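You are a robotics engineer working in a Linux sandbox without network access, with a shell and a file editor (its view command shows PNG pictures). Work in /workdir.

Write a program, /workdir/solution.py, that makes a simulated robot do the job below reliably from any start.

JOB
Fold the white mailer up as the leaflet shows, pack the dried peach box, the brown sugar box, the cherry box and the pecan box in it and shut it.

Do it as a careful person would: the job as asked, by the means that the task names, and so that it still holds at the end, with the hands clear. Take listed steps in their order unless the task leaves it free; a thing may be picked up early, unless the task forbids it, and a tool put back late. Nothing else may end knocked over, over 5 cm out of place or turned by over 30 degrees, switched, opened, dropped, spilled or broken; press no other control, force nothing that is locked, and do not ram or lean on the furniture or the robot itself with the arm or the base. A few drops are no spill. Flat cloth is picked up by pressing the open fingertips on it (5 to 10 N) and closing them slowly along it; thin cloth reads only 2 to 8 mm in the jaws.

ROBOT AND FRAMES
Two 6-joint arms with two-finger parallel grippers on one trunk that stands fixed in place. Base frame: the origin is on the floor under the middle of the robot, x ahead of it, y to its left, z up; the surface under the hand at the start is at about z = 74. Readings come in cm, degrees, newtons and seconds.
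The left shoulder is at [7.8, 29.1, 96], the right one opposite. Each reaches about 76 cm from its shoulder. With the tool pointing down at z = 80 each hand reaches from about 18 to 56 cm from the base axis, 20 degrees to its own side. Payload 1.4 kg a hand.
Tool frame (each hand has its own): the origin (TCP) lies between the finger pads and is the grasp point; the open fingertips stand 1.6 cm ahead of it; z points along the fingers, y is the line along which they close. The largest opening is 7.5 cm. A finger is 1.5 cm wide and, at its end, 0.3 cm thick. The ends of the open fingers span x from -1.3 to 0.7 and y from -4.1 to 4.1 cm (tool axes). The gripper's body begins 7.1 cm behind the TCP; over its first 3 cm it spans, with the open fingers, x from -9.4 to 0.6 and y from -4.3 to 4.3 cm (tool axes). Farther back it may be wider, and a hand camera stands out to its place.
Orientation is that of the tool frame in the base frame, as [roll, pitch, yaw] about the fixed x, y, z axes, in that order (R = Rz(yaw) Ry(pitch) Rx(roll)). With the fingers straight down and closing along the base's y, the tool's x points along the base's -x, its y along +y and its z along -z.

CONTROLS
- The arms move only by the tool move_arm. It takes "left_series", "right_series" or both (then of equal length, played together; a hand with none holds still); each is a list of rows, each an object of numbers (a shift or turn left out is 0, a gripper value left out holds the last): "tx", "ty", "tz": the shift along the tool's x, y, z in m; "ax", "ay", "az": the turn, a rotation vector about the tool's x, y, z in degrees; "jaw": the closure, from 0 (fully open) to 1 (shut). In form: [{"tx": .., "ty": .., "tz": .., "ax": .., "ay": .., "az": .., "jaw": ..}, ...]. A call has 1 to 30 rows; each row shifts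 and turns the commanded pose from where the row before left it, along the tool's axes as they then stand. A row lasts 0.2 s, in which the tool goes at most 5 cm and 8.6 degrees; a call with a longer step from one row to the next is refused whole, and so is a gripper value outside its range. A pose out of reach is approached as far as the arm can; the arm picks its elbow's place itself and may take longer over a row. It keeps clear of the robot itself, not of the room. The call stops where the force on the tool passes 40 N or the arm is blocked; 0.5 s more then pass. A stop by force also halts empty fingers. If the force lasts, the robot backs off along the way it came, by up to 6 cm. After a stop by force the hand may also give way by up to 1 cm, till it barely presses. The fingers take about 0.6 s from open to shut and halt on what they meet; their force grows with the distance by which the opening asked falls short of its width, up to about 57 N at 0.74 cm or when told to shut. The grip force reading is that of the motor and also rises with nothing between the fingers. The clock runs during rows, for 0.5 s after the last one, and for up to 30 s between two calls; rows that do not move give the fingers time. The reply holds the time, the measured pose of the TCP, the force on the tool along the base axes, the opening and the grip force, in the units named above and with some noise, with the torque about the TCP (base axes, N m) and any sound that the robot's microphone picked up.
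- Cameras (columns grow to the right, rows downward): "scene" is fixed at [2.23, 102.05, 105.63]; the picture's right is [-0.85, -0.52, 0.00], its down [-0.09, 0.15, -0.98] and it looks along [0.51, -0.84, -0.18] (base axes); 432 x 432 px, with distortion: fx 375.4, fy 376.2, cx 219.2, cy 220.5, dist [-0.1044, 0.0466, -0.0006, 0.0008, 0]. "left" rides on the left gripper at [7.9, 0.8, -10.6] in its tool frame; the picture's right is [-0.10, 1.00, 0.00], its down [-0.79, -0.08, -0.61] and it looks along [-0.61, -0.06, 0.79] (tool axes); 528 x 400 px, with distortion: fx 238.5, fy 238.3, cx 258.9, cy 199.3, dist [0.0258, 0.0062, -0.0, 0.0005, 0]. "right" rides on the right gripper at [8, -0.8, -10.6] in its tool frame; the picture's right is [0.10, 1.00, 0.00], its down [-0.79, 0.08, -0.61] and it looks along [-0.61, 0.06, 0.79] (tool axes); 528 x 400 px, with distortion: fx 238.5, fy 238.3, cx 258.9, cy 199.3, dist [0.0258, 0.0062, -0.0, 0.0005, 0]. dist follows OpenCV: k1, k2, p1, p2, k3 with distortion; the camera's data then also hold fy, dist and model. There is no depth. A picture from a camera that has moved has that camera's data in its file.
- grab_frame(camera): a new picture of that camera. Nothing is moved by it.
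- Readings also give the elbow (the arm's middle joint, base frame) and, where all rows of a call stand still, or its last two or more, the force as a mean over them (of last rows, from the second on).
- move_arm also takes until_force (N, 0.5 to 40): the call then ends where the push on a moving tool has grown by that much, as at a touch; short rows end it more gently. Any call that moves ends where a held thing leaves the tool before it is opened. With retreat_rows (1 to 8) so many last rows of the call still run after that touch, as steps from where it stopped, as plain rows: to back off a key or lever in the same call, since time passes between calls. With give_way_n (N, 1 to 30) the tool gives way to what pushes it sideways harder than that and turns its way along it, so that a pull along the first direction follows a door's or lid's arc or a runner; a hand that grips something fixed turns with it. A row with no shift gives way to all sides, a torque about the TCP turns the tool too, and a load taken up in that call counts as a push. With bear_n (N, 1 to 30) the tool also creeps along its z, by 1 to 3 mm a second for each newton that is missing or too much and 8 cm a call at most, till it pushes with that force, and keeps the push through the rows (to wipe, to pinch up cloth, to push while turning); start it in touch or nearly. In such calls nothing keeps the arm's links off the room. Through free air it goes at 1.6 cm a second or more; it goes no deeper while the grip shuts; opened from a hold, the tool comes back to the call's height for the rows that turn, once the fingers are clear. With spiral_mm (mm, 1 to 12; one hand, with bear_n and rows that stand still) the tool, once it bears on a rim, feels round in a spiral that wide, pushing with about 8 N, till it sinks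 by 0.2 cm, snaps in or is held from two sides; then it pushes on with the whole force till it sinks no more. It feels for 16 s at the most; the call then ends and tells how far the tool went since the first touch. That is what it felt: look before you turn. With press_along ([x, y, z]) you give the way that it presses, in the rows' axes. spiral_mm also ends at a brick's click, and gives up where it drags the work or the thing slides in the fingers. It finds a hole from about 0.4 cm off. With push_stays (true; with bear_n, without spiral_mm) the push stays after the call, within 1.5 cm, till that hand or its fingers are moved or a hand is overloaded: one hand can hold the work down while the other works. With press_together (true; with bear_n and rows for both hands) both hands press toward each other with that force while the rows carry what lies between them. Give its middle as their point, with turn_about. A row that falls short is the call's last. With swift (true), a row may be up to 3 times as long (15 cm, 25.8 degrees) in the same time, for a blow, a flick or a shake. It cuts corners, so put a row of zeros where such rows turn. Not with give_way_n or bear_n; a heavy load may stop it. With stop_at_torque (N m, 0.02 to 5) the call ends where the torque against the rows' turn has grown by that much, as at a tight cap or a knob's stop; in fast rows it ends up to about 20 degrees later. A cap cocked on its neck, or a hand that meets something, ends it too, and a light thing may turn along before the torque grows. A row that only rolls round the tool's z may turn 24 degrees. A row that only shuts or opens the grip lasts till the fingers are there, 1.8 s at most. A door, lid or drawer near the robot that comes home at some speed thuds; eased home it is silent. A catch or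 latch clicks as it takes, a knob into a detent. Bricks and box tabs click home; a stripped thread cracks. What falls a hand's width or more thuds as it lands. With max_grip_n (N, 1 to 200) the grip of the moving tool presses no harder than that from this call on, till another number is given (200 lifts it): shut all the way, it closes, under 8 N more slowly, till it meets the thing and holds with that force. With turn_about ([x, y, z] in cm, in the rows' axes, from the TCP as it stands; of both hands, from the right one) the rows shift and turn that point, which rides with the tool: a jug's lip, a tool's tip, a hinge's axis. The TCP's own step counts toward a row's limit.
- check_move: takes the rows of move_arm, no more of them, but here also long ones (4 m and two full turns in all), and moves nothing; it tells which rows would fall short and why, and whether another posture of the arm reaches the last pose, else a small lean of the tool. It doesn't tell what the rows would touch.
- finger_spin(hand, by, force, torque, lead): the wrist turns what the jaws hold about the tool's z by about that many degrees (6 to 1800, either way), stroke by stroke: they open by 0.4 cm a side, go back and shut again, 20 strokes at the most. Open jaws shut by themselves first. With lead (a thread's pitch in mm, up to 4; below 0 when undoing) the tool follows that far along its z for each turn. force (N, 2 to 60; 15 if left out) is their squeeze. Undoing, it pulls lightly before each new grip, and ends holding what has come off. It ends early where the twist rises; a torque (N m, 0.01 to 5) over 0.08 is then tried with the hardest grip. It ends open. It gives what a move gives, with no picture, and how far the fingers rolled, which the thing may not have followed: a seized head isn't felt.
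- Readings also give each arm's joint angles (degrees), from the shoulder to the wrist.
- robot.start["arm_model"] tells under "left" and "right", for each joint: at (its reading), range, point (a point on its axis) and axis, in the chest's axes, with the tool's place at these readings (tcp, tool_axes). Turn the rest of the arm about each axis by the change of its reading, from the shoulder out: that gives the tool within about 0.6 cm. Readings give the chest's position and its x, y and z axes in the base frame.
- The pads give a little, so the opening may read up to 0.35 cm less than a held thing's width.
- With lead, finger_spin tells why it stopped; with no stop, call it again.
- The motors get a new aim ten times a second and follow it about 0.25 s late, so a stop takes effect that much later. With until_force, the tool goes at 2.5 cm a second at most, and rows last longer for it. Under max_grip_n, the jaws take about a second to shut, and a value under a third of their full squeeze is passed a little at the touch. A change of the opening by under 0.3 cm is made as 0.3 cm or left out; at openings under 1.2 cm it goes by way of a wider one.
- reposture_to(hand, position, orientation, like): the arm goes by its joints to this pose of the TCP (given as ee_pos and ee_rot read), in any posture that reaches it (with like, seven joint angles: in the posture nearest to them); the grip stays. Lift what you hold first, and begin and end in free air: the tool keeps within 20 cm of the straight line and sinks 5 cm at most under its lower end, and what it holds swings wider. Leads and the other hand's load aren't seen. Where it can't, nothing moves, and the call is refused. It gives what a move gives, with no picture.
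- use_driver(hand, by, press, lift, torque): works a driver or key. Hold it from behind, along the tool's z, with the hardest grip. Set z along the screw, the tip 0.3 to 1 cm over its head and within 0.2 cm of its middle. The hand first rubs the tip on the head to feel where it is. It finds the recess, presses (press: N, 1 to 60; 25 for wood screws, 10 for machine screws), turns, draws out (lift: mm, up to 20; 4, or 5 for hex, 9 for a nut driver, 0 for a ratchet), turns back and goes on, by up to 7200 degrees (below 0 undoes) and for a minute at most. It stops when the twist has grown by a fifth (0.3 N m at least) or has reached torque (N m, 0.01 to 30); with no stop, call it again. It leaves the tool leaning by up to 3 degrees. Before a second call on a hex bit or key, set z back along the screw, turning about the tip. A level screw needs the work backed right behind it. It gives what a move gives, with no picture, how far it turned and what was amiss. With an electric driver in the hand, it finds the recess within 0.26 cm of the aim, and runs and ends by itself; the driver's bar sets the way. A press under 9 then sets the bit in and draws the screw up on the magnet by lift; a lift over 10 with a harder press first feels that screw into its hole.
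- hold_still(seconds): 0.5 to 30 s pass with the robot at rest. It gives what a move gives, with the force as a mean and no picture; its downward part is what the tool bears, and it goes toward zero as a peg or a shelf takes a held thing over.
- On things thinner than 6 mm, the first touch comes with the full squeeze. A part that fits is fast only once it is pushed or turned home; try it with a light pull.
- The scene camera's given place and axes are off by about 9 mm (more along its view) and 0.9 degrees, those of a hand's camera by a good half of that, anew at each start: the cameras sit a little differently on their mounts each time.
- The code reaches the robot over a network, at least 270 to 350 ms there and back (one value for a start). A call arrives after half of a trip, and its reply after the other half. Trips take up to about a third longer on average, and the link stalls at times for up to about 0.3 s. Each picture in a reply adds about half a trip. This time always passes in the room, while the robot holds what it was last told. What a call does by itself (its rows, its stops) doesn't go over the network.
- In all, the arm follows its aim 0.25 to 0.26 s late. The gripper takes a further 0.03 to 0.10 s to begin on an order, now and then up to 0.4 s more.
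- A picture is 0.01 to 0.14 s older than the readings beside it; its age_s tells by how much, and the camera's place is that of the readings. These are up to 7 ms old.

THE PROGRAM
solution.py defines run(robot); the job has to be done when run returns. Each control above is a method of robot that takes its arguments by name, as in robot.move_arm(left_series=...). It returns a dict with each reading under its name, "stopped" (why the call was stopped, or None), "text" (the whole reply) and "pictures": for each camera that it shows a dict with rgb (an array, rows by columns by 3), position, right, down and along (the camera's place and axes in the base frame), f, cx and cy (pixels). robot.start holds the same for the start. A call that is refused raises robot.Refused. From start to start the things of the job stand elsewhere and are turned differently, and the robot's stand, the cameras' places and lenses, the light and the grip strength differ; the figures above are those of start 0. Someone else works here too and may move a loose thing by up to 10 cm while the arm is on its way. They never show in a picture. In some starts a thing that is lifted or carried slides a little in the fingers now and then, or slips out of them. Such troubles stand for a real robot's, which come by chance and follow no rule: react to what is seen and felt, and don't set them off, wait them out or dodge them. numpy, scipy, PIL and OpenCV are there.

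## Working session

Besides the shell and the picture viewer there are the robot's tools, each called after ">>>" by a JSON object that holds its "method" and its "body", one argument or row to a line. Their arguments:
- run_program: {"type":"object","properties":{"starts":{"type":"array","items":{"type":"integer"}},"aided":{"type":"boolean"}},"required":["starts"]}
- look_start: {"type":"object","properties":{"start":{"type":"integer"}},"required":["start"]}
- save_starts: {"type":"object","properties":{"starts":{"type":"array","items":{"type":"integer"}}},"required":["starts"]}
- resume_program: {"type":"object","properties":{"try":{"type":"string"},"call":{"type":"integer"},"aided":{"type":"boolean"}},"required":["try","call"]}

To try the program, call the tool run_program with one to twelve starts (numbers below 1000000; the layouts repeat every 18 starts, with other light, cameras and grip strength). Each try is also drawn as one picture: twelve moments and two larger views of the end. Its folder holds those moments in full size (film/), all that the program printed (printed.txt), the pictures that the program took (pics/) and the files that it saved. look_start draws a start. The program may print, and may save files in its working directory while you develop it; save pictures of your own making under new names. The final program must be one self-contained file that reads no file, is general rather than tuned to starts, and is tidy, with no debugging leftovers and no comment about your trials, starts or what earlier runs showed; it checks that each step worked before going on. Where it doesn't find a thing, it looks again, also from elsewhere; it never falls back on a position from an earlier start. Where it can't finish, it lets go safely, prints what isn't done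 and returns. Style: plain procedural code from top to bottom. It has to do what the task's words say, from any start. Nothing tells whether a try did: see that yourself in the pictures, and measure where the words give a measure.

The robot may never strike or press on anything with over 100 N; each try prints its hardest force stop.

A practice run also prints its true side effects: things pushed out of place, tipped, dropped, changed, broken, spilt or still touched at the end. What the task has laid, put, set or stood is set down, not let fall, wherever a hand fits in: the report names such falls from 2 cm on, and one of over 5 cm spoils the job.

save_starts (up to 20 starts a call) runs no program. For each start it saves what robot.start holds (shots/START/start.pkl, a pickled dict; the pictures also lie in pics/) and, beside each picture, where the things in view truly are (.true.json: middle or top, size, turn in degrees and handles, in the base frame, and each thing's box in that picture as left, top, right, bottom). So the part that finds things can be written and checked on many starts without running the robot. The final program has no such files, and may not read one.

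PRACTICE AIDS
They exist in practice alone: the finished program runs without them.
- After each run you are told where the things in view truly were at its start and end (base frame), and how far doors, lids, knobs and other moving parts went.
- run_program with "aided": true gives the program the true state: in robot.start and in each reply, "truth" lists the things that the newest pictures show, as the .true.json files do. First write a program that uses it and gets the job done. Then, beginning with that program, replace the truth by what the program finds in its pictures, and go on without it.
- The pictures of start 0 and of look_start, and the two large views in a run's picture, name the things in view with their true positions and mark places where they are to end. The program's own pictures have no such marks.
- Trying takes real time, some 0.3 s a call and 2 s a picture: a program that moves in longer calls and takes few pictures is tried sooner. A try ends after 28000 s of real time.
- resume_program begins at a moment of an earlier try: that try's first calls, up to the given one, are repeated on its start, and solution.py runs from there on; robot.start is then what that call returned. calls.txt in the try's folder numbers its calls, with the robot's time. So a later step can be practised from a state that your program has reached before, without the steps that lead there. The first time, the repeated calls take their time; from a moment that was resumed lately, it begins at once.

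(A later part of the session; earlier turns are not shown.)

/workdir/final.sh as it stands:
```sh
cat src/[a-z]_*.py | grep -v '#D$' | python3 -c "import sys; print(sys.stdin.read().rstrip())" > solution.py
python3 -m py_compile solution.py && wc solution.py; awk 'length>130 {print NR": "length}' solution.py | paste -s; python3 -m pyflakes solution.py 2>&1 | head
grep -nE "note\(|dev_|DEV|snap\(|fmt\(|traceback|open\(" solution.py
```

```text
truly, at the start (base frame, cm): white mailer middle [28.5, -0.4, 74.1], turned -83.0 degrees; dried peach box middle [40.9, 26.1, 75.2], turned -95.0 degrees; white mailer inside top [28.9, -0.3, 74.3], turned -83.0 degrees; brown sugar box middle [57.8, -30.4, 75.2], turned 121.0 degrees; cherry box middle [48.6, 24.5, 75.0], turned -95.0 degrees; pecan box middle [48.3, -19.5, 75.0], turned 106.0 degrees; white mailer right inner wall middle [31.0, -21.6, 74.1], turned to 0.0 degrees (shut 90.0, open 0.0); white mailer left inner wall middle [26.0, 20.9, 74.1], turned to 0.0 degrees (shut 90.0, open 0.0); white mailer right wall top middle [30.5, -17.7, 74.1], turned to 0.0 degrees (shut 90.0, open 0.0); white mailer left wall top middle [26.4, 17.0, 74.1], turned to 0.0 degrees (shut 90.0, open 0.0); screw band middle [27.7, 78.1, 74.8], turned -90.0 degrees; screw band middle [36.5, 78.1, 74.8], turned -90.0 degrees; white mailer right outer wall middle [30.0, -13.8, 74.1], turned to -0.0 degrees (shut 90.0, open 0.0); white mailer right front ear middle [20.3, -13.7, 74.1], turned to -0.0 degrees (shut 90.0, open 0.0); white mailer left outer wall middle [26.9, 13.0, 74.1], turned to 0.0 degrees (shut 90.0, open 0.0); jam jar middle [45.4, 78.0, 77.3], turned -95.0 degrees
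truly, at the end (base frame, cm): white mailer left wall top middle [40.8, 9.8, 81.4], turned to 91.8 degrees (shut 90.0, open 0.0); white mailer right wall top middle [39.4, -9.2, 81.4], turned to 92.7 degrees (shut 90.0, open 0.0); white mailer left lid wing middle [40.9, 9.0, 78.5], turned to 89.2 degrees (shut 90.0, open 0.0); white mailer right lid wing middle [39.6, -8.4, 78.5], turned to 89.2 degrees (shut 90.0, open 0.0); white mailer left outer wall middle [40.8, 10.1, 77.8], turned to 89.6 degrees (shut 90.0, open 0.0); white mailer left inner wall middle [40.7, 9.4, 77.8], turned to 87.6 degrees (shut 90.0, open 0.0); white mailer right outer wall middle [39.4, -9.5, 77.8], turned to 89.6 degrees (shut 90.0, open 0.0); white mailer right inner wall middle [39.5, -8.8, 77.8], turned to 86.7 degrees (shut 90.0, open 0.0); white mailer lid middle [40.2, 0.3, 81.2], turned to 91.5 degrees (shut 90.0, open 0.0); white mailer back wall middle [46.2, -0.1, 77.8], turned to 90.7 degrees (shut 90.0, open 0.0); white mailer front wall middle [33.9, 0.7, 77.8], turned to 89.6 degrees (shut 90.0, open 0.0); mailer leaflet middle [69.5, 28.6, 87.3], turned -90.0 degrees
truly, parts that move: white mailer right inner wall turns from 90 (shut) to 0 (open) degrees: 0 at the start, 0 to 110.7 on the way, 86.7 at the end; white mailer left inner wall turns from 90 (shut) to 0 (open) degrees: 0 at the start, 0 to 110.3 on the way, 87.6 at the end; white mailer right wall top turns from 90 (shut) to 0 (open) degrees: 0 at the start, 0 to 99.7 on the way, 92.7 at the end; white mailer left wall top turns from 90 (shut) to 0 (open) degrees: 0 at the start, 0 to 98.2 on the way, 91.8 at the end; white mailer right outer wall turns from 90 (shut) to 0 (open) degrees: -0 at the start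, -0.4 to 90.4 on the way, 89.6 at the end; white mailer right front ear turns from 90 (shut) to 0 (open) degrees: -0 at the start, -76.2 to 169.1 on the way, 89.6 at the end; white mailer left outer wall turns from 90 (shut) to 0 (open) degrees: 0 at the start, 0 to 90.5 on the way, 89.6 at the end; white mailer left back ear turns from 90 (shut) to 0 (open) degrees: 0 at the start, -78.9 to 161.1 on the way, 89.6 at the end
The mailer is folded, packed and shut.

start 67: the program ran to its end; ended at 1259 s after 858 calls; force stops 0; side effects: none; picture: runs/106_start67/film.png
truly, at the start (base frame, cm): white mailer middle [36.2, 9.8, 74.1], turned -94.0 degrees; dried peach box middle [45.8, 40.7, 75.2], turned 174.0 degrees; white mailer inside top [36.6, 9.8, 74.3], turned -94.0 degrees; brown sugar box middle [47.0, -27.4, 75.2], turned 78.0 degrees; cherry box middle [55.0, 30.2, 75.0], turned -30.0 degrees; pecan box middle [68.8, -14.5, 75.0], turned 10.0 degrees; white mailer right front ear middle [25.7, -1.8, 74.1], turned to -0.0 degrees (shut 90.0, open 0.0); white mailer front wall middle [26.4, 10.5, 74.1], turned to 0.0 degrees (shut 90.0, open 0.0); white mailer left front ear middle [27.4, 22.7, 74.1], turned to -0.0 degrees (shut 90.0, open 0.0); white mailer right wall top middle [35.0, -7.6, 74.1], turned to 0.0 degrees (shut 90.0, open 0.0); white mailer right outer wall middle [35.2, -3.7, 74.1], turned to -0.0 degrees (shut 90.0, open 0.0); white mailer right inner wall middle [34.7, -11.5, 74.1], turned to 0.0 degrees (shut 90.0, open 0.0); white mailer left outer wall middle [37.1, 23.3, 74.1], turned to 0.0 degrees (shut 90.0, open 0.0); white mailer left wall top middle [37.4, 27.3, 74.1], turned to 0.0 degrees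 (shut 90.0, open 0.0); white mailer left inner wall middle [37.6, 31.2, 74.1], turned to 0.0 degrees (shut 90.0, open 0.0); white mailer back wall middle [46.0, 9.1, 74.1], turned to -0.0 degrees (shut 90.0, open 0.0)
truly, at the end (base frame, cm): white mailer left wall top middle [39.1, 9.1, 81.4], turned to 92.0 degrees (shut 90.0, open 0.0); white mailer right wall top middle [39.0, -9.9, 81.4], turned to 92.1 degrees (shut 90.0, open 0.0); white mailer left lid wing middle [39.2, 8.4, 78.5], turned to 89.2 degrees (shut 90.0, open 0.0); white mailer right lid wing middle [39.2, -9.1, 78.5], turned to 89.2 degrees (shut 90.0, open 0.0); white mailer left outer wall middle [39.1, 9.5, 77.8], turned to 89.6 degrees (shut 90.0, open 0.0); white mailer right outer wall middle [39.0, -10.2, 77.8], turned to 89.6 degrees (shut 90.0, open 0.0); white mailer left inner wall middle [39.1, 8.8, 77.8], turned to 87.4 degrees (shut 90.0, open 0.0); white mailer right inner wall middle [39.0, -9.5, 77.8], turned to 87.3 degrees (shut 90.0, open 0.0); white mailer lid middle [39.1, -0.4, 81.2], turned to 91.5 degrees (shut 90.0, open 0.0); white mailer back wall middle [45.2, -0.4, 77.8], turned to 90.7 degrees (shut 90.0, open 0.0); white mailer front wall middle [32.9, -0.4, 77.8], turned to 89.5 degrees (shut 90.0, open 0.0)
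truly, parts that move: white mailer right front ear turns from 90 (shut) to 0 (open) degrees: -0 at the start, -77.6 to 165.2 on the way, 89.5 at the end; white mailer front wall turns from 90 (shut) to 0 (open) degrees: 0 at the start, 0 to 161.2 on the way, 89.5 at the end; white mailer left front ear turns from 90 (shut) to 0 (open) degrees: -0 at the start, -77.6 to 163.7 on the way, 89.6 at the end; white mailer right wall top turns from 90 (shut) to 0 (open) degrees: 0 at the start, 0 to 99.8 on the way, 92.1 at the end; white mailer right outer wall turns from 90 (shut) to 0 (open) degrees: -0 at the start, -0.2 to 90.4 on the way, 89.6 at the end; white mailer right inner wall turns from 90 (shut) to 0 (open) degrees: 0 at the start, -0.6 to 109.5 on the way, 87.3 at the end; white mailer left outer wall turns from 90 (shut) to 0 (open) degrees: 0 at the start, 0 to 90.7 on the way, 89.6 at the end; white mailer left wall top turns from 90 (shut) to 0 (open) degrees: 0 at the start, 0 to 98.8 on the way, 92 at the end
The mailer is folded, packed and shut.

start 68: the program ran to its end; ended at 1198 s after 806 calls; force stops 0; side effects: none; picture: runs/106_start68/film.png
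truly, at the start (base frame, cm): white mailer middle [26.9, 5.1, 74.1], turned -94.0 degrees; dried peach box middle [36.8, 40.5, 75.2], turned 111.0 degrees; white mailer inside top [27.3, 5.1, 74.3], turned -94.0 degrees; brown sugar box middle [49.3, -42.6, 75.2], turned 169.0 degrees; cherry box middle [48.5, 40.4, 75.0], turned 4.0 degrees; pecan box middle [48.1, -20.8, 75.0], turned -94.0 degrees; white mailer left outer wall middle [27.9, 18.6, 74.1], turned to 0.0 degrees (shut 90.0, open 0.0); white mailer left wall top middle [28.2, 22.6, 74.1], turned to 0.0 degrees (shut 90.0, open 0.0); white mailer left back ear middle [37.5, 16.7, 74.1], turned to 0.0 degrees (shut 90.0, open 0.0); white mailer left inner wall middle [28.5, 26.5, 74.1], turned to 0.0 degrees (shut 90.0, open 0.0); white mailer left front ear middle [18.2, 18.1, 74.1], turned to -0.0 degrees (shut 90.0, open 0.0); white mailer back wall middle [36.7, 4.4, 74.1], turned to -0.0 degrees (shut 90.0, open 0.0); white mailer front wall middle [17.2, 5.9, 74.1], turned to 0.0 degrees (shut 90.0, open 0.0); white mailer left lid wing middle [47.2, 15.1, 74.1], turned to 0.0 degrees (shut 90.0, open 0.0); white mailer lid middle [46.3, 3.7, 74.1], turned to -0.0 degrees (shut 90.0, open 0.0); white mailer right outer wall middle [25.9, -8.3, 74.1], turned to -0.0 degrees (shut 90.0, open 0.0)
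truly, at the end (base frame, cm): white mailer left wall top middle [40.3, 9.1, 81.4], turned to 93.4 degrees (shut 90.0, open 0.0); white mailer right wall top middle [40.7, -9.9, 81.4], turned to 92.2 degrees (shut 90.0, open 0.0); white mailer left lid wing middle [40.5, 8.3, 78.5], turned to 89.2 degrees (shut 90.0, open 0.0); white mailer left outer wall middle [40.3, 9.4, 77.8], turned to 89.6 degrees (shut 90.0, open 0.0); white mailer right lid wing middle [40.8, -9.2, 78.5], turned to 89.2 degrees (shut 90.0, open 0.0); white mailer left inner wall middle [40.3, 8.7, 77.8], turned to 86.0 degrees (shut 90.0, open 0.0); white mailer right outer wall middle [40.7, -10.3, 77.8], turned to 89.6 degrees (shut 90.0, open 0.0); white mailer right inner wall middle [40.7, -9.6, 77.8], turned to 87.2 degrees (shut 90.0, open 0.0); white mailer lid middle [40.6, -0.4, 81.2], turned to 91.4 degrees (shut 90.0, open 0.0); white mailer back wall middle [46.6, -0.3, 77.8], turned to 90.8 degrees (shut 90.0, open 0.0); white mailer front wall middle [34.3, -0.5, 77.8], turned to 89.5 degrees (shut 90.0, open 0.0); mailer leaflet middle [70.2, 39.2, 87.3], turned -89.0 degrees
truly, parts that move: white mailer left outer wall turns from 90 (shut) to 0 (open) degrees: 0 at the start, 0 to 90.8 on the way, 89.6 at the end; white mailer left wall top turns from 90 (shut) to 0 (open) degrees: 0 at the start, 0 to 94.8 on the way, 93.4 at the end; white mailer left back ear turns from 90 (shut) to 0 (open) degrees: 0 at the start, -78.9 to 162.3 on the way, 89.6 at the end; white mailer left inner wall turns from 90 (shut) to 0 (open) degrees: 0 at the start, 0 to 106.2 on the way, 86 at the end; white mailer left front ear turns from 90 (shut) to 0 (open) degrees: -0 at the start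, -76.8 to 164.8 on the way, 89.6 at the end; white mailer back wall turns from 90 (shut) to 0 (open) degrees: -0 at the start, -0 to 162 on the way, 90.8 at the end; white mailer front wall turns from 90 (shut) to 0 (open) degrees: 0 at the start, 0 to 161 on the way, 89.5 at the end; white mailer left lid wing turns from 90 (shut) to 0 (open) degrees: 0 at the start, 0 to 90.4 on the way, 89.2 at the end
The mailer is folded, packed and shut.

start 69: the program ran to its end; ended at 1358 s after 934 calls; force stops 0; side effects: none; picture: runs/106_start69/film.png
truly, at the start (base frame, cm): white mailer middle [27.2, 4.2, 74.1], turned -75.0 degrees; dried peach box middle [43.4, 36.2, 75.2], turned 34.0 degrees; white mailer inside top [27.6, 4.3, 74.3], turned -75.0 degrees; brown sugar box middle [64.0, -14.3, 75.2], turned 101.0 degrees; cherry box middle [53.9, 28.2, 75.0], turned 144.0 degrees; pecan box middle [45.7, -24.2, 75.0], turned -177.0 degrees; white mailer left back ear middle [33.3, 18.6, 74.1], turned to 0.0 degrees (shut 90.0, open 0.0); white mailer left outer wall middle [23.6, 17.2, 74.1], turned to 0.0 degrees (shut 90.0, open 0.0); white mailer left wall top middle [22.6, 21.1, 74.1], turned to 0.0 degrees (shut 90.0, open 0.0); white mailer back wall middle [36.7, 6.8, 74.1], turned to -0.0 degrees (shut 90.0, open 0.0); white mailer left inner wall middle [21.5, 24.9, 74.1], turned to 0.0 degrees (shut 90.0, open 0.0); white mailer left lid wing middle [42.9, 20.4, 74.1], turned to 0.0 degrees (shut 90.0, open 0.0); white mailer lid middle [46.0, 9.4, 74.1], turned to -0.0 degrees (shut 90.0, open 0.0); white mailer front wall middle [17.8, 1.6, 74.1], turned to 0.0 degrees (shut 90.0, open 0.0); white mailer right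 back ear middle [39.8, -5.0, 74.1], turned to 0.0 degrees (shut 90.0, open 0.0); white mailer right outer wall middle [30.8, -8.8, 74.1], turned to -0.0 degrees (shut 90.0, open 0.0)
truly, at the end (base frame, cm): white mailer left wall top middle [39.7, 9.5, 81.4], turned to 92.0 degrees (shut 90.0, open 0.0); white mailer right wall top middle [39.5, -9.5, 81.4], turned to 92.1 degrees (shut 90.0, open 0.0); white mailer left lid wing middle [39.9, 8.7, 78.5], turned to 89.2 degrees (shut 90.0, open 0.0); white mailer right lid wing middle [39.7, -8.7, 78.5], turned to 89.2 degrees (shut 90.0, open 0.0); white mailer left outer wall middle [39.7, 9.9, 77.8], turned to 89.6 degrees (shut 90.0, open 0.0); white mailer right outer wall middle [39.5, -9.8, 77.8], turned to 89.6 degrees (shut 90.0, open 0.0); white mailer left inner wall middle [39.7, 9.1, 77.8], turned to 87.5 degrees (shut 90.0, open 0.0); white mailer right inner wall middle [39.5, -9.1, 77.8], turned to 87.3 degrees (shut 90.0, open 0.0); white mailer lid middle [39.7, 0.0, 81.2], turned to 91.5 degrees (shut 90.0, open 0.0); white mailer back wall middle [45.7, -0.1, 77.8], turned to 90.7 degrees (shut 90.0, open 0.0); white mailer front wall middle [33.4, 0.1, 77.8], turned to 89.6 degrees (shut 90.0, open 0.0); mailer leaflet middle [70.5, 38.4, 87.3], turned -89.0 degrees
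truly, parts that move: white mailer left back ear turns from 90 (shut) to 0 (open) degrees: 0 at the start, -78.9 to 163.6 on the way, 89.6 at the end; white mailer left outer wall turns from 90 (shut) to 0 (open) degrees: 0 at the start, 0 to 90.7 on the way, 89.6 at the end; white mailer left wall top turns from 90 (shut) to 0 (open) degrees: 0 at the start, 0 to 95.3 on the way, 92 at the end; white mailer back wall turns from 90 (shut) to 0 (open) degrees: -0 at the start, -0 to 161.9 on the way, 90.7 at the end; white mailer left inner wall turns from 90 (shut) to 0 (open) degrees: 0 at the start, 0 to 103.1 on the way, 87.5 at the end; white mailer left lid wing turns from 90 (shut) to 0 (open) degrees: 0 at the start, 0 to 89.3 on the way, 89.2 at the end; white mailer lid turns from 90 (shut) to 0 (open) degrees: -0 at the start, -89.3 to 91.5 on the way, 91.5 at the end; white mailer front wall turns from 90 (shut) to 0 (open) degrees: 0 at the start, 0 to 161.2 on the way, 89.6 at the end
While trying to set the cherry box aside: the cherry box is not in the hand
The mailer is folded, packed and shut.

start 70: the program ran to its end; ended at 1245 s after 848 calls; force stops 0; side effects: none; picture: runs/106_start70/film.png
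truly, at the start (base frame, cm): white mailer middle [35.7, 11.7, 74.1], turned -88.0 degrees; dried peach box middle [43.8, 44.9, 75.2], turned -49.0 degrees; white mailer inside top [36.1, 11.7, 74.3], turned -88.0 degrees; brown sugar box middle [55.9, -19.5, 75.2], turned 166.0 degrees; cherry box middle [53.7, 34.7, 75.0], turned -99.0 degrees; pecan box middle [44.4, -20.4, 75.0], turned -107.0 degrees; white mailer right front ear middle [26.5, -1.0, 74.1], turned to -0.0 degrees (shut 90.0, open 0.0); white mailer right outer wall middle [36.2, -1.8, 74.1], turned to -0.0 degrees (shut 90.0, open 0.0); white mailer right wall top middle [36.4, -5.8, 74.1], turned to 0.0 degrees (shut 90.0, open 0.0); white mailer right inner wall middle [36.6, -9.7, 74.1], turned to 0.0 degrees (shut 90.0, open 0.0); white mailer front wall middle [25.9, 11.3, 74.1], turned to 0.0 degrees (shut 90.0, open 0.0); white mailer left front ear middle [25.5, 23.5, 74.1], turned to -0.0 degrees (shut 90.0, open 0.0); white mailer right back ear middle [45.9, -0.2, 74.1], turned to 0.0 degrees (shut 90.0, open 0.0); white mailer left outer wall middle [35.1, 25.2, 74.1], turned to 0.0 degrees (shut 90.0, open 0.0); white mailer left wall top middle [34.9, 29.2, 74.1], turned to 0.0 degrees (shut 90.0, open 0.0); white mailer left inner wall middle [34.8, 33.1, 74.1], turned to 0.0 degrees (shut 90.0, open 0.0)
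truly, at the end (base frame, cm): white mailer left wall top middle [40.2, 9.7, 81.4], turned to 91.6 degrees (shut 90.0, open 0.0); white mailer right wall top middle [40.2, -9.4, 81.4], turned to 92.7 degrees (shut 90.0, open 0.0); white mailer left lid wing middle [40.3, 8.9, 78.5], turned to 89.2 degrees (shut 90.0, open 0.0); white mailer right lid wing middle [40.3, -8.6, 78.5], turned to 89.2 degrees (shut 90.0, open 0.0); white mailer left outer wall middle [40.2, 10.0, 77.8], turned to 89.6 degrees (shut 90.0, open 0.0); white mailer left inner wall middle [40.2, 9.3, 77.8], turned to 87.9 degrees (shut 90.0, open 0.0); white mailer right outer wall middle [40.2, -9.7, 77.8], turned to 89.6 degrees (shut 90.0, open 0.0); white mailer right inner wall middle [40.2, -9.0, 77.8], turned to 86.8 degrees (shut 90.0, open 0.0); white mailer lid middle [40.2, 0.2, 81.2], turned to 91.5 degrees (shut 90.0, open 0.0); white mailer back wall middle [46.3, 0.2, 77.8], turned to 90.7 degrees (shut 90.0, open 0.0); white mailer front wall middle [34.0, 0.1, 77.8], turned to 89.6 degrees (shut 90.0, open 0.0)
truly, parts that move: white mailer right front ear turns from 90 (shut) to 0 (open) degrees: -0 at the start, -76.8 to 164.4 on the way, 89.6 at the end; white mailer right outer wall turns from 90 (shut) to 0 (open) degrees: -0 at the start, -0.4 to 90.4 on the way, 89.6 at the end; white mailer right wall top turns from 90 (shut) to 0 (open) degrees: 0 at the start, 0 to 99.7 on the way, 92.7 at the end; white mailer right inner wall turns from 90 (shut) to 0 (open) degrees: 0 at the start, -0.2 to 112.7 on the way, 86.8 at the end; white mailer front wall turns from 90 (shut) to 0 (open) degrees: 0 at the start, 0 to 161 on the way, 89.6 at the end; white mailer left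 front ear turns from 90 (shut) to 0 (open) degrees: -0 at the start, -76.8 to 163.3 on the way, 89.6 at the end; white mailer right back ear turns from 90 (shut) to 0 (open) degrees: 0 at the start, -78.9 to 154.2 on the way, 89.6 at the end; white mailer left outer wall turns from 90 (shut) to 0 (open) degrees: 0 at the start, 0 to 90.7 on the way, 89.6 at the end
The mailer is folded, packed and shut.

start 71: the program ran to its end; ended at 1328 s after 861 calls; force stops 0; side effects: none; picture: runs/106_start71/film.png
truly, at the start (base frame, cm): white mailer middle [33.7, 5.8, 74.1], turned -90.0 degrees; dried peach box middle [43.2, 41.7, 75.2], turned 36.0 degrees; white mailer inside top [34.1, 5.8, 74.3], turned -90.0 degrees; brown sugar box middle [45.4, -39.0, 75.2], turned 104.0 degrees; cherry box middle [51.1, 27.8, 75.0], turned -132.0 degrees; pecan box middle [61.5, -20.4, 75.0], turned 58.0 degrees; white mailer left inner wall middle [33.8, 27.2, 74.1], turned to 0.0 degrees (shut 90.0, open 0.0); white mailer left wall top middle [33.8, 23.3, 74.1], turned to 0.0 degrees (shut 90.0, open 0.0); screw band middle [36.5, 88.1, 74.8], turned -90.0 degrees; white mailer right inner wall middle [33.6, -15.6, 74.1], turned to 0.0 degrees (shut 90.0, open 0.0); white mailer left outer wall middle [33.8, 19.3, 74.1], turned to 0.0 degrees (shut 90.0, open 0.0); jam jar middle [45.4, 88.0, 77.3], turned -95.0 degrees; white mailer left front ear middle [24.1, 18.1, 74.1], turned to -0.0 degrees (shut 90.0, open 0.0); white mailer left back ear middle [43.5, 18.0, 74.1], turned to 0.0 degrees (shut 90.0, open 0.0)
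truly, at the end (base frame, cm): white mailer left wall top middle [39.1, 9.4, 81.4], turned to 91.9 degrees (shut 90.0, open 0.0); white mailer right wall top middle [38.6, -9.6, 81.4], turned to 92.1 degrees (shut 90.0, open 0.0); white mailer left lid wing middle [39.2, 8.6, 78.5], turned to 89.2 degrees (shut 90.0, open 0.0); white mailer right lid wing middle [38.8, -8.9, 78.5], turned to 89.2 degrees (shut 90.0, open 0.0); white mailer left outer wall middle [39.1, 9.7, 77.8], turned to 89.6 degrees (shut 90.0, open 0.0); white mailer right outer wall middle [38.6, -10.0, 77.8], turned to 89.6 degrees (shut 90.0, open 0.0); white mailer left inner wall middle [39.1, 9.0, 77.8], turned to 87.6 degrees (shut 90.0, open 0.0); white mailer right inner wall middle [38.6, -9.3, 77.8], turned to 87.3 degrees (shut 90.0, open 0.0); white mailer lid middle [38.9, -0.1, 81.2], turned to 91.5 degrees (shut 90.0, open 0.0); white mailer back wall middle [45.0, -0.3, 77.8], turned to 90.7 degrees (shut 90.0, open 0.0); white mailer tuck flap middle [33.0, 0.0, 77.7], turned to 88.1 degrees (shut 90.0, open 0.0); white mailer front wall middle [32.7, 0.0, 77.8], turned to 89.6 degrees (shut 90.0, open 0.0); mailer leaflet middle [71.0, 35.3, 87.3], turned -89.0 degrees
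truly, parts that move: white mailer left inner wall turns from 90 (shut) to 0 (open) degrees: 0 at the start, 0 to 111.4 on the way, 87.6 at the end; white mailer left wall top turns from 90 (shut) to 0 (open) degrees: 0 at the start, 0 to 94.1 on the way, 91.9 at the end; white mailer right inner wall turns from 90 (shut) to 0 (open) degrees: 0 at the start, -1 to 110.9 on the way, 87.3 at the end; white mailer left outer wall turns from 90 (shut) to 0 (open) degrees: 0 at the start, 0 to 90.8 on the way, 89.6 at the end; white mailer left front ear turns from 90 (shut) to 0 (open) degrees: -0 at the start, -76.2 to 166.7 on the way, 89.6 at the end; white mailer left back ear turns from 90 (shut) to 0 (open) degrees: 0 at the start, -78.9 to 164 on the way, 89.6 at the end; white mailer left lid wing turns from 90 (shut) to 0 (open) degrees: 0 at the start, 0 to 90.4 on the way, 89.2 at the end; white mailer right outer wall turns from 90 (shut) to 0 (open) degrees: -0 at the start, -0.4 to 90.4 on the way, 89.6 at the end
While trying to pack the dried peach box: the dried peach box is not where it was
The mailer is folded, packed and shut.

start 72: the program ran to its end; ended at 1380 s after 905 calls; force stops 0; side effects: none; picture: runs/106_start72/film.png
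truly, at the start (base frame, cm): white mailer middle [32.7, 3.9, 74.1], turned -121.0 degrees; dried peach box middle [41.7, 36.2, 75.2], turned 7.0 degrees; white mailer inside top [33.0, 3.7, 74.3], turned -121.0 degrees; brown sugar box middle [65.2, -26.3, 75.2], turned 140.0 degrees; cherry box middle [58.5, 17.9, 75.0], turned 167.0 degrees; pecan box middle [48.6, -32.9, 75.0], turned 155.0 degrees; white mailer front wall middle [24.3, 8.9, 74.1], turned to 0.0 degrees (shut 90.0, open 0.0); white mailer left front ear middle [30.7, 19.4, 74.1], turned to -0.0 degrees (shut 90.0, open 0.0); white mailer right front ear middle [18.1, -1.7, 74.1], turned to -0.0 degrees (shut 90.0, open 0.0); white mailer left outer wall middle [39.6, 15.4, 74.1], turned to 0.0 degrees (shut 90.0, open 0.0); white mailer right outer wall middle [25.7, -7.7, 74.1], turned to -0.0 degrees (shut 90.0, open 0.0); white mailer back wall middle [41.1, -1.2, 74.1], turned to -0.0 degrees (shut 90.0, open 0.0); white mailer left wall top middle [41.6, 18.9, 74.1], turned to 0.0 degrees (shut 90.0, open 0.0); white mailer right wall top middle [23.7, -11.1, 74.1], turned to 0.0 degrees (shut 90.0, open 0.0); white mailer left back ear middle [47.3, 9.4, 74.1], turned to 0.0 degrees (shut 90.0, open 0.0); white mailer left inner wall middle [43.7, 22.2, 74.1], turned to 0.0 degrees (shut 90.0, open 0.0)
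truly, at the end (base frame, cm): white mailer left wall top middle [39.3, 9.1, 81.4], turned to 91.4 degrees (shut 90.0, open 0.0); white mailer right wall top middle [39.0, -9.9, 81.4], turned to 91.9 degrees (shut 90.0, open 0.0); white mailer left lid wing middle [39.4, 8.3, 78.5], turned to 89.2 degrees (shut 90.0, open 0.0); white mailer right lid wing middle [39.2, -9.2, 78.5], turned to 89.2 degrees (shut 90.0, open 0.0); white mailer left outer wall middle [39.3, 9.4, 77.8], turned to 89.6 degrees (shut 90.0, open 0.0); white mailer right outer wall middle [39.0, -10.3, 77.8], turned to 89.6 degrees (shut 90.0, open 0.0); white mailer left inner wall middle [39.3, 8.7, 77.8], turned to 88.0 degrees (shut 90.0, open 0.0); white mailer right inner wall middle [39.0, -9.6, 77.8], turned to 87.5 degrees (shut 90.0, open 0.0); white mailer lid middle [39.2, -0.4, 81.2], turned to 91.5 degrees (shut 90.0, open 0.0); white mailer back wall middle [45.2, -0.5, 77.8], turned to 90.7 degrees (shut 90.0, open 0.0); white mailer front wall middle [32.9, -0.3, 77.8], turned to 89.6 degrees (shut 90.0, open 0.0)
truly, parts that move: white mailer front wall turns from 90 (shut) to 0 (open) degrees: 0 at the start, 0 to 161.1 on the way, 89.6 at the end; white mailer left front ear turns from 90 (shut) to 0 (open) degrees: -0 at the start, -77.1 to 162.8 on the way, 89.5 at the end; white mailer right front ear turns from 90 (shut) to 0 (open) degrees: -0 at the start, -76.9 to 166.2 on the way, 89.5 at the end; white mailer left outer wall turns from 90 (shut) to 0 (open) degrees: 0 at the start, 0 to 90.7 on the way, 89.6 at the end; white mailer right outer wall turns from 90 (shut) to 0 (open) degrees: -0 at the start, -0.3 to 90.4 on the way, 89.6 at the end; white mailer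 back wall turns from 90 (shut) to 0 (open) degrees: -0 at the start, -0 to 162.1 on the way, 90.7 at the end; white mailer left wall top turns from 90 (shut) to 0 (open) degrees: 0 at the start, 0 to 95.8 on the way, 91.4 at the end; white mailer right wall top turns from 90 (shut) to 0 (open) degrees: 0 at the start, 0 to 99.9 on the way, 91.9 at the end
While trying to set the pecan box aside: the pecan box is not where it was
The mailer is folded, packed and shut.

start 73: the program ran to its end; ended at 1276 s after 889 calls; force stops 0; side effects: none; picture: runs/106_start73/film.png
truly, at the start (base frame, cm): white mailer middle [33.1, -0.4, 74.1], turned -111.0 degrees; dried peach box middle [51.2, 32.6, 75.2], turned -70.0 degrees; white mailer inside top [33.5, -0.5, 74.3], turned -111.0 degrees; brown sugar box middle [29.3, -29.9, 75.2], turned 107.0 degrees; cherry box middle [31.5, 33.0, 75.0], turned -136.0 degrees; pecan box middle [46.8, -31.1, 75.0], turned 48.0 degrees; white mailer right outer wall middle [28.3, -13.0, 74.1], turned to -0.0 degrees (shut 90.0, open 0.0); white mailer right wall top middle [26.9, -16.7, 74.1], turned to 0.0 degrees (shut 90.0, open 0.0); white mailer right back ear middle [37.8, -15.3, 74.1], turned to 0.0 degrees (shut 90.0, open 0.0); white mailer right inner wall middle [25.5, -20.4, 74.1], turned to 0.0 degrees (shut 90.0, open 0.0); white mailer left front ear middle [28.5, 14.5, 74.1], turned to -0.0 degrees (shut 90.0, open 0.0); white mailer right front ear middle [19.7, -8.4, 74.1], turned to -0.0 degrees (shut 90.0, open 0.0); white mailer left outer wall middle [38.0, 12.2, 74.1], turned to 0.0 degrees (shut 90.0, open 0.0); white mailer back wall middle [42.3, -3.9, 74.1], turned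 to -0.0 degrees (shut 90.0, open 0.0); white mailer left wall top middle [39.4, 16.0, 74.1], turned to 0.0 degrees (shut 90.0, open 0.0); white mailer left inner wall middle [40.8, 19.6, 74.1], turned to 0.0 degrees (shut 90.0, open 0.0)
truly, at the end (base frame, cm): white mailer left wall top middle [40.2, 9.4, 81.4], turned to 92.3 degrees (shut 90.0, open 0.0); white mailer right wall top middle [39.9, -9.6, 81.4], turned to 92.8 degrees (shut 90.0, open 0.0); white mailer left lid wing middle [40.4, 8.6, 78.5], turned to 89.2 degrees (shut 90.0, open 0.0); white mailer right lid wing middle [40.1, -8.9, 78.5], turned to 89.2 degrees (shut 90.0, open 0.0); white mailer left outer wall middle [40.2, 9.7, 77.8], turned to 89.6 degrees (shut 90.0, open 0.0); white mailer left inner wall middle [40.2, 9.0, 77.8], turned to 87.2 degrees (shut 90.0, open 0.0); white mailer right outer wall middle [39.9, -10.0, 77.8], turned to 89.6 degrees (shut 90.0, open 0.0); white mailer right inner wall middle [39.9, -9.3, 77.8], turned to 86.6 degrees (shut 90.0, open 0.0); white mailer lid middle [40.1, -0.1, 81.2], turned to 91.5 degrees (shut 90.0, open 0.0); white mailer back wall middle [46.2, -0.2, 77.8], turned to 90.8 degrees (shut 90.0, open 0.0); white mailer front wall middle [33.9, 0.0, 77.8], turned to 89.6 degrees (shut 90.0, open 0.0); mailer leaflet middle [70.8, 35.6, 87.3], turned -89.0 degrees
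truly, parts that move: white mailer right outer wall turns from 90 (shut) to 0 (open) degrees: -0 at the start, -0 to 90.4 on the way, 89.6 at the end; white mailer right wall top turns from 90 (shut) to 0 (open) degrees: 0 at the start, 0 to 99.8 on the way, 92.8 at the end; white mailer right back ear turns from 90 (shut) to 0 (open) degrees: 0 at the start, -78.9 to 153.5 on the way, 89.6 at the end; white mailer right inner wall turns from 90 (shut) to 0 (open) degrees: 0 at the start, 0 to 109.6 on the way, 86.6 at the end; white mailer left front ear turns from 90 (shut) to 0 (open) degrees: -0 at the start, -76.7 to 163.8 on the way, 89.6 at the end; white mailer right front ear turns from 90 (shut) to 0 (open) degrees: -0 at the start, -76.7 to 163 on the way, 89.5 at the end; white mailer left outer wall turns from 90 (shut) to 0 (open) degrees: 0 at the start, 0 to 90.7 on the way, 89.6 at the end; white mailer back wall turns from 90 (shut) to 0 (open) degrees: -0 at the start, -0 to 162 on the way, 90.8 at the end
The mailer is folded, packed and shut.

start 74: the program ran to its end; ended at 1211 s after 853 calls; force stops 0; side effects: none; picture: runs/106_start74/film.png
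truly, at the start (base frame, cm): white mailer middle [39.0, 1.5, 74.1], turned -98.0 degrees; dried peach box middle [56.1, 38.4, 75.2], turned -106.0 degrees; white mailer inside top [39.4, 1.4, 74.3], turned -98.0 degrees; brown sugar box middle [49.1, -33.3, 75.2], turned 78.0 degrees; cherry box middle [35.1, 34.0, 75.0], turned 117.0 degrees; pecan box middle [29.1, -28.4, 75.0], turned 1.0 degrees; white mailer right front ear middle [27.8, -9.3, 74.1], turned to -0.0 degrees (shut 90.0, open 0.0); white mailer right wall top middle [36.7, -15.8, 74.1], turned to 0.0 degrees (shut 90.0, open 0.0); white mailer right outer wall middle [37.2, -11.9, 74.1], turned to -0.0 degrees (shut 90.0, open 0.0); white mailer right inner wall middle [36.1, -19.7, 74.1], turned to 0.0 degrees (shut 90.0, open 0.0); white mailer left front ear middle [31.1, 15.0, 74.1], turned to -0.0 degrees (shut 90.0, open 0.0); white mailer right back ear middle [47.0, -12.0, 74.1], turned to 0.0 degrees (shut 90.0, open 0.0); white mailer front wall middle [29.4, 2.8, 74.1], turned to 0.0 degrees (shut 90.0, open 0.0); white mailer left outer wall middle [40.9, 14.9, 74.1], turned to 0.0 degrees (shut 90.0, open 0.0); white mailer left wall top middle [41.4, 18.8, 74.1], turned to 0.0 degrees (shut 90.0, open 0.0); white mailer left inner wall middle [42.0, 22.7, 74.1], turned to 0.0 degrees (shut 90.0, open 0.0)
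truly, at the end (base frame, cm): white mailer left wall top middle [42.1, 9.0, 81.4], turned to 93.3 degrees (shut 90.0, open 0.0); white mailer right wall top middle [40.6, -9.9, 81.4], turned to 92.7 degrees (shut 90.0, open 0.0); white mailer left lid wing middle [42.2, 8.2, 78.5], turned to 89.2 degrees (shut 90.0, open 0.0); white mailer left outer wall middle [42.1, 9.4, 77.8], turned to 89.6 degrees (shut 90.0, open 0.0); white mailer right lid wing middle [40.8, -9.2, 78.5], turned to 89.2 degrees (shut 90.0, open 0.0); white mailer left inner wall middle [42.0, 8.7, 77.8], turned to 86.1 degrees (shut 90.0, open 0.0); white mailer right outer wall middle [40.6, -10.3, 77.8], turned to 89.6 degrees (shut 90.0, open 0.0); white mailer right inner wall middle [40.6, -9.6, 77.8], turned to 86.7 degrees (shut 90.0, open 0.0); white mailer lid middle [41.4, -0.5, 81.2], turned to 91.5 degrees (shut 90.0, open 0.0); white mailer back wall middle [47.4, -0.9, 77.8], turned to 90.8 degrees (shut 90.0, open 0.0); white mailer front wall middle [35.2, 0.0, 77.8], turned to 89.5 degrees (shut 90.0, open 0.0); mailer leaflet middle [73.3, 32.4, 87.3], turned -88.0 degrees
truly, parts that move: white mailer right front ear turns from 90 (shut) to 0 (open) degrees: -0 at the start, -76.1 to 167.8 on the way, 89.6 at the end; white mailer right wall top turns from 90 (shut) to 0 (open) degrees: 0 at the start, 0 to 99.8 on the way, 92.7 at the end; white mailer right outer wall turns from 90 (shut) to 0 (open) degrees: -0 at the start, -0.4 to 90.4 on the way, 89.6 at the end; white mailer right inner wall turns from 90 (shut) to 0 (open) degrees: 0 at the start, 0 to 110.5 on the way, 86.7 at the end; white mailer left front ear turns from 90 (shut) to 0 (open) degrees: -0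 at the start, -76.6 to 168 on the way, 89.6 at the end; white mailer right back ear turns from 90 (shut) to 0 (open) degrees: 0 at the start, -78.9 to 154.3 on the way, 89.6 at the end; white mailer front wall turns from 90 (shut) to 0 (open) degrees: 0 at the start, 0 to 160.9 on the way, 89.5 at the end; white mailer left outer wall turns from 90 (shut) to 0 (open) degrees: 0 at the start, 0 to 91.1 on the way, 89.6 at the end
The mailer is folded, packed and shut.
```

```bash
cd /workdir; export OMP_NUM_THREADS=1; cp -r src old/src_106; sh final.sh; grep -B9 -A12 "TROUBLE" runs/106_start64/o.txt | cut -c1-150; for s in 71 72; do echo "# $s"; grep -B6 -A4 "TROUBLE" runs/106_start$s/o.txt | cut -c1-150; done; for d in runs/106*; do echo ${d: -2} $(grep ' put ' $d/o.txt | sed 's/.*)(\([^)]*\)).*/\1/' | awk '{printf "[%s %s %s t%s] ",$1,$2,$3,$5}'); done
```

```text
 1803 11239 86565 solution.py

python3.13: No module named pyflakes
327 pried (0.0 20.0 6.7)(0.1 -0.9 -0.4) B=85 M(39.9 -2.5 0.0 -3.4) 
333 load (-0.6 24.0 0.1) 
335 pried (-0.5 21.8 6.6)(0.4 -4.3 -3.9) lO=10 lt=19 lI=15 
339 under lO=0 lt=3 lI=-1 l(0.3 23.2 1.6) e(-0.2 0.1 0.3) F(1 -1 -1) 
357 up l(-1.4 8.6 5.0) e(-1.0 0.4 -0.7) F(1 -1 -1) w7.47 
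369 roll163 lfe=92 l(-0.5 7.3 2.7) e(-0.1 -1.9 -0.6) F(1 -0 -1) w3.88 
373 roll180 lfe=87 l(-0.6 8.9 3.0) e(-0.3 -1.1 -0.2) F(0 0 -2) w2.01 
377 click F=88 l(-0.7 8.8 2.6) e(-0.4 -1.0 -0.4) F(1 1 -4) w0.68 
393 == roll_side_wall F=89 lbe=90 
393 TROUBLE the pictures show that it has not worked require:826 
435 == look_around 
443 load (-0.4 25.0 0.1) 
445 pried (-0.0 21.3 6.4)(-0.5 -2.9 -0.9) lO=9 lt=35 lI=15 
449 under lO=-0 lt=17 lI=3 l(0.2 24.0 1.3) e(-0.3 0.8 -0.0) F(1 -3 -2) 
467 up lfe=90 lO=90 lt=88 lI=9 l(-1.1 8.3 5.1) e(-0.8 0.1 -0.6) F(0 -1 -1) w7.5 
477 STOP left lt=99 lI=52 
481 STOP left lI=61 
483 STOP left lt=83 lI=80 
485 roll163 l(-1.0 9.1 2.9) e(-0.6 -0.1 -0.4) F(1 -3 -0) w3.84 
489 STOP left lt=80 lI=99 heard: click, click
491 roll180 l(-0.2 9.6 4.4) e(0.1 -0.4 1.2) F(0 -1 -3) w2.11 
495 click l(-0.1 9.8 3.9) e(0.2 -0.1 0.9) F(0 -1 -7) w1.43 
# 71
464 == roll_side_wall 
468 seat lt=94 lI=86 rt=94 rI=86 l(-1.8 7.8 7.5) e(-1.2 0.1 0.2) F(1 -1 -15) r(-1.0 8.0 7.5) e(-0.5 0.3 0.3) F(1 -1 -14) 
480 == seat_walls 
485 see dried  None 
488 see dried  None 
491 see dried  None 
491 TROUBLE the dried peach box is not where it was pack:1558>pick_up:937>reach_round:917 
517 == <lambda> 
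529 held dri 1.28 (-0.2 -0.1)(-0.1 0.0) 
532 held dri 0.96 (-0.2 -0.2)(-0.1 0.0) 
543 held dri 0.55 (-0.1 -0.0)(0.2 -0.1) 
# 72
66 cal 109 0.3 tips 1.3 x 2.7 M(32.7 3.9 0.0 -30.7) 
78 held pec none(8.3 1.7) 
85 see pecan  None 
88 see pecan  None 
91 see pecan  None 
91 TROUBLE the pecan box is not where it was park:979>pick_up:937>reach_round:917 
131 held pec 1.20 (-0.1 0.1)(0.3 -0.3) 
134 held pec 1.27 (-0.1 0.1)(0.3 -0.4) 
161 held che 1.29 (-0.1 -0.2)(0.0 -0.4) 
164 held che 0.97 (0.3 -0.2)(0.3 -0.4) 
59 [41.8 3.6 75.5 t0.0] [42.1 -3.3 75.5 t0.0] [41.3 3.5 77.7 t0.0] [41.1 -3.2 77.7 t0.0]
64 [41.3 2.3 75.5 t0.0] [41.5 -4.3 75.5 t0.0] [40.9 2.5 77.7 t0.0] [40.8 -4.4 77.7 t0.0]
65 [41.8 3.9 75.5 t0.0] [41.3 -3.3 75.5 t0.0] [41.2 3.7 77.7 t0.0] [41.2 -3.1 77.7 t0.0]
66 [41.5 4.0 75.5 t0.0] [41.8 -3.2 75.5 t0.0] [41.2 3.8 77.7 t0.0] [41.2 -2.9 77.7 t0.0]
67 [41.1 4.6 75.5 t0.0] [40.8 -2.6 75.5 t0.0] [40.6 4.3 77.7 t0.0] [40.4 -2.4 77.7 t0.0]
68 [41.4 1.6 75.5 t0.0] [42.2 -5.3 75.5 t0.0] [41.0 1.7 77.7 t0.0] [41.5 -5.1 77.7 t0.0]
69 [41.3 3.6 75.5 t0.0] [42.0 -3.8 75.5 t0.0] [41.3 3.5 77.7 t0.0] [41.3 -3.3 77.7 t0.0]
70 [41.9 4.3 75.5 t0.0] [42.1 -2.8 75.5 t0.0] [41.4 4.2 77.7 t0.0] [41.5 -2.7 77.7 t0.0]
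71 [41.0 3.9 75.5 t0.0] [40.9 -2.8 75.5 t0.0] [40.4 3.8 77.7 t0.0] [40.5 -2.7 77.7 t0.0]
72 [41.0 4.2 75.5 t0.0] [41.0 -3.0 75.5 t0.0] [40.6 4.0 77.7 t0.0] [40.3 -2.9 77.7 t0.0]
73 [41.2 3.9 75.5 t0.0] [41.8 -3.4 75.5 t0.0] [41.4 3.7 77.7 t0.0] [41.3 -3.2 77.7 t0.0]
74 [42.2 3.4 75.5 t0.0] [42.1 -3.4 75.5 t0.0] [41.6 3.4 77.7 t0.0] [41.5 -3.3 77.7 t0.0]
```

```bash
cd /workdir; sh final.sh 2>&1 | head -3; cp solution.py old/solution_107.py; md5sum solution.py; awk 'length>120' solution.py | wc -l; grep -nE "truth|pickle|trial run|earlier run|start [0-9]" solution.py; grep -n '#' solution.py | grep -v -- '-----' | cut -c1-150; grep -n 'print(' solution.py
```

```text
 1803 11239 86565 solution.py

python3.13: No module named pyflakes
eb48e52125d966ce1e2d294ac2dddacb  solution.py
0
27:TRUNK, TRUNK_HEIGHTS = 15.0, (7.5, 13.5)  # how far forward the robot's own trunk reaches, and how high over the table
100:STIFFNESS = np.array([80, 80, 80, 10, 10, 10.0])  # of the joints, N m per radian
101:FRICTION = np.array([.32, 1.15, .87, .82, .8, .75])  # of the joints, as an angle
103:# What the readings miss, and its spread: joint offsets (6), sag under load (4), play (6),
104:# shift and turn of the arm's base (3, 3), shift and turn of the hand's camera (3, 3).
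187:ROWS = 30  # in one call, at most
212:        arm.white = -.27  # the tint of white card in this hand's camera
326:            # Card that gives way between closing jaws ends the call too. Grips are checked by their width.
391:# Its frame lies in the middle of its floor, on the table, with x toward the lid and y to the left.
393:HALF = .14  # half the card's thickness
394:DEPTH, WIDTH, HEIGHT, LID, FLAP = 6.15, 9.83, 7.3, 12.0, 6.67  # depth and width count from the middle
429:MAILER = dict.fromkeys(['x', 'y', 'yaw', *PANELS], 0.0)  # where it lies, and the angle of each crease
723:# The size of each box, and the hues between which the rim round its label lies.
726:PLACES = {}  # x, y and yaw of each box, as last seen
727:RIM, LABEL = .2, .75  # how far from the edge of a box's top they are looked for
814:EASY = 6  # the least ease of a grip
815:PACKING_PITCH = {LARGE: 20, SMALL: 2}  # so that the hand fits into the mailer
1052:    # Upright card takes on some of the table's colour.
1054:    # Other white things stand beyond the part of the table that is worked on.
1319:    # The angles of back wall, lid and wing, the forward and upward push, and the torque.
1324:        # The lid's crease resists being bent backward, and then gives all at once.
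1329:    wait(20)  # a crease takes its set only with time
1426:            # The back of a finger braces the wall; if that tipped inward, the ear would jam on the side panel.
1480:        # Once the wall is up, the finger is set anew close to the two creases at its top, so that the outer one gives.
1615:    # The angles of lid and wings, how far the mailer is slid away and lifted, and the torque.
1755:    # The second round is for a box that a later look has shown to be in the way again.
1745:            print(f'While trying to {goal}: {trouble}')
1799:            print(f'Stopped: {reason}. Not done: ' + ', '.join(goal for goal, _ in stages[i:]) + '.')
1803:    print('The mailer is folded, packed and shut.')
```

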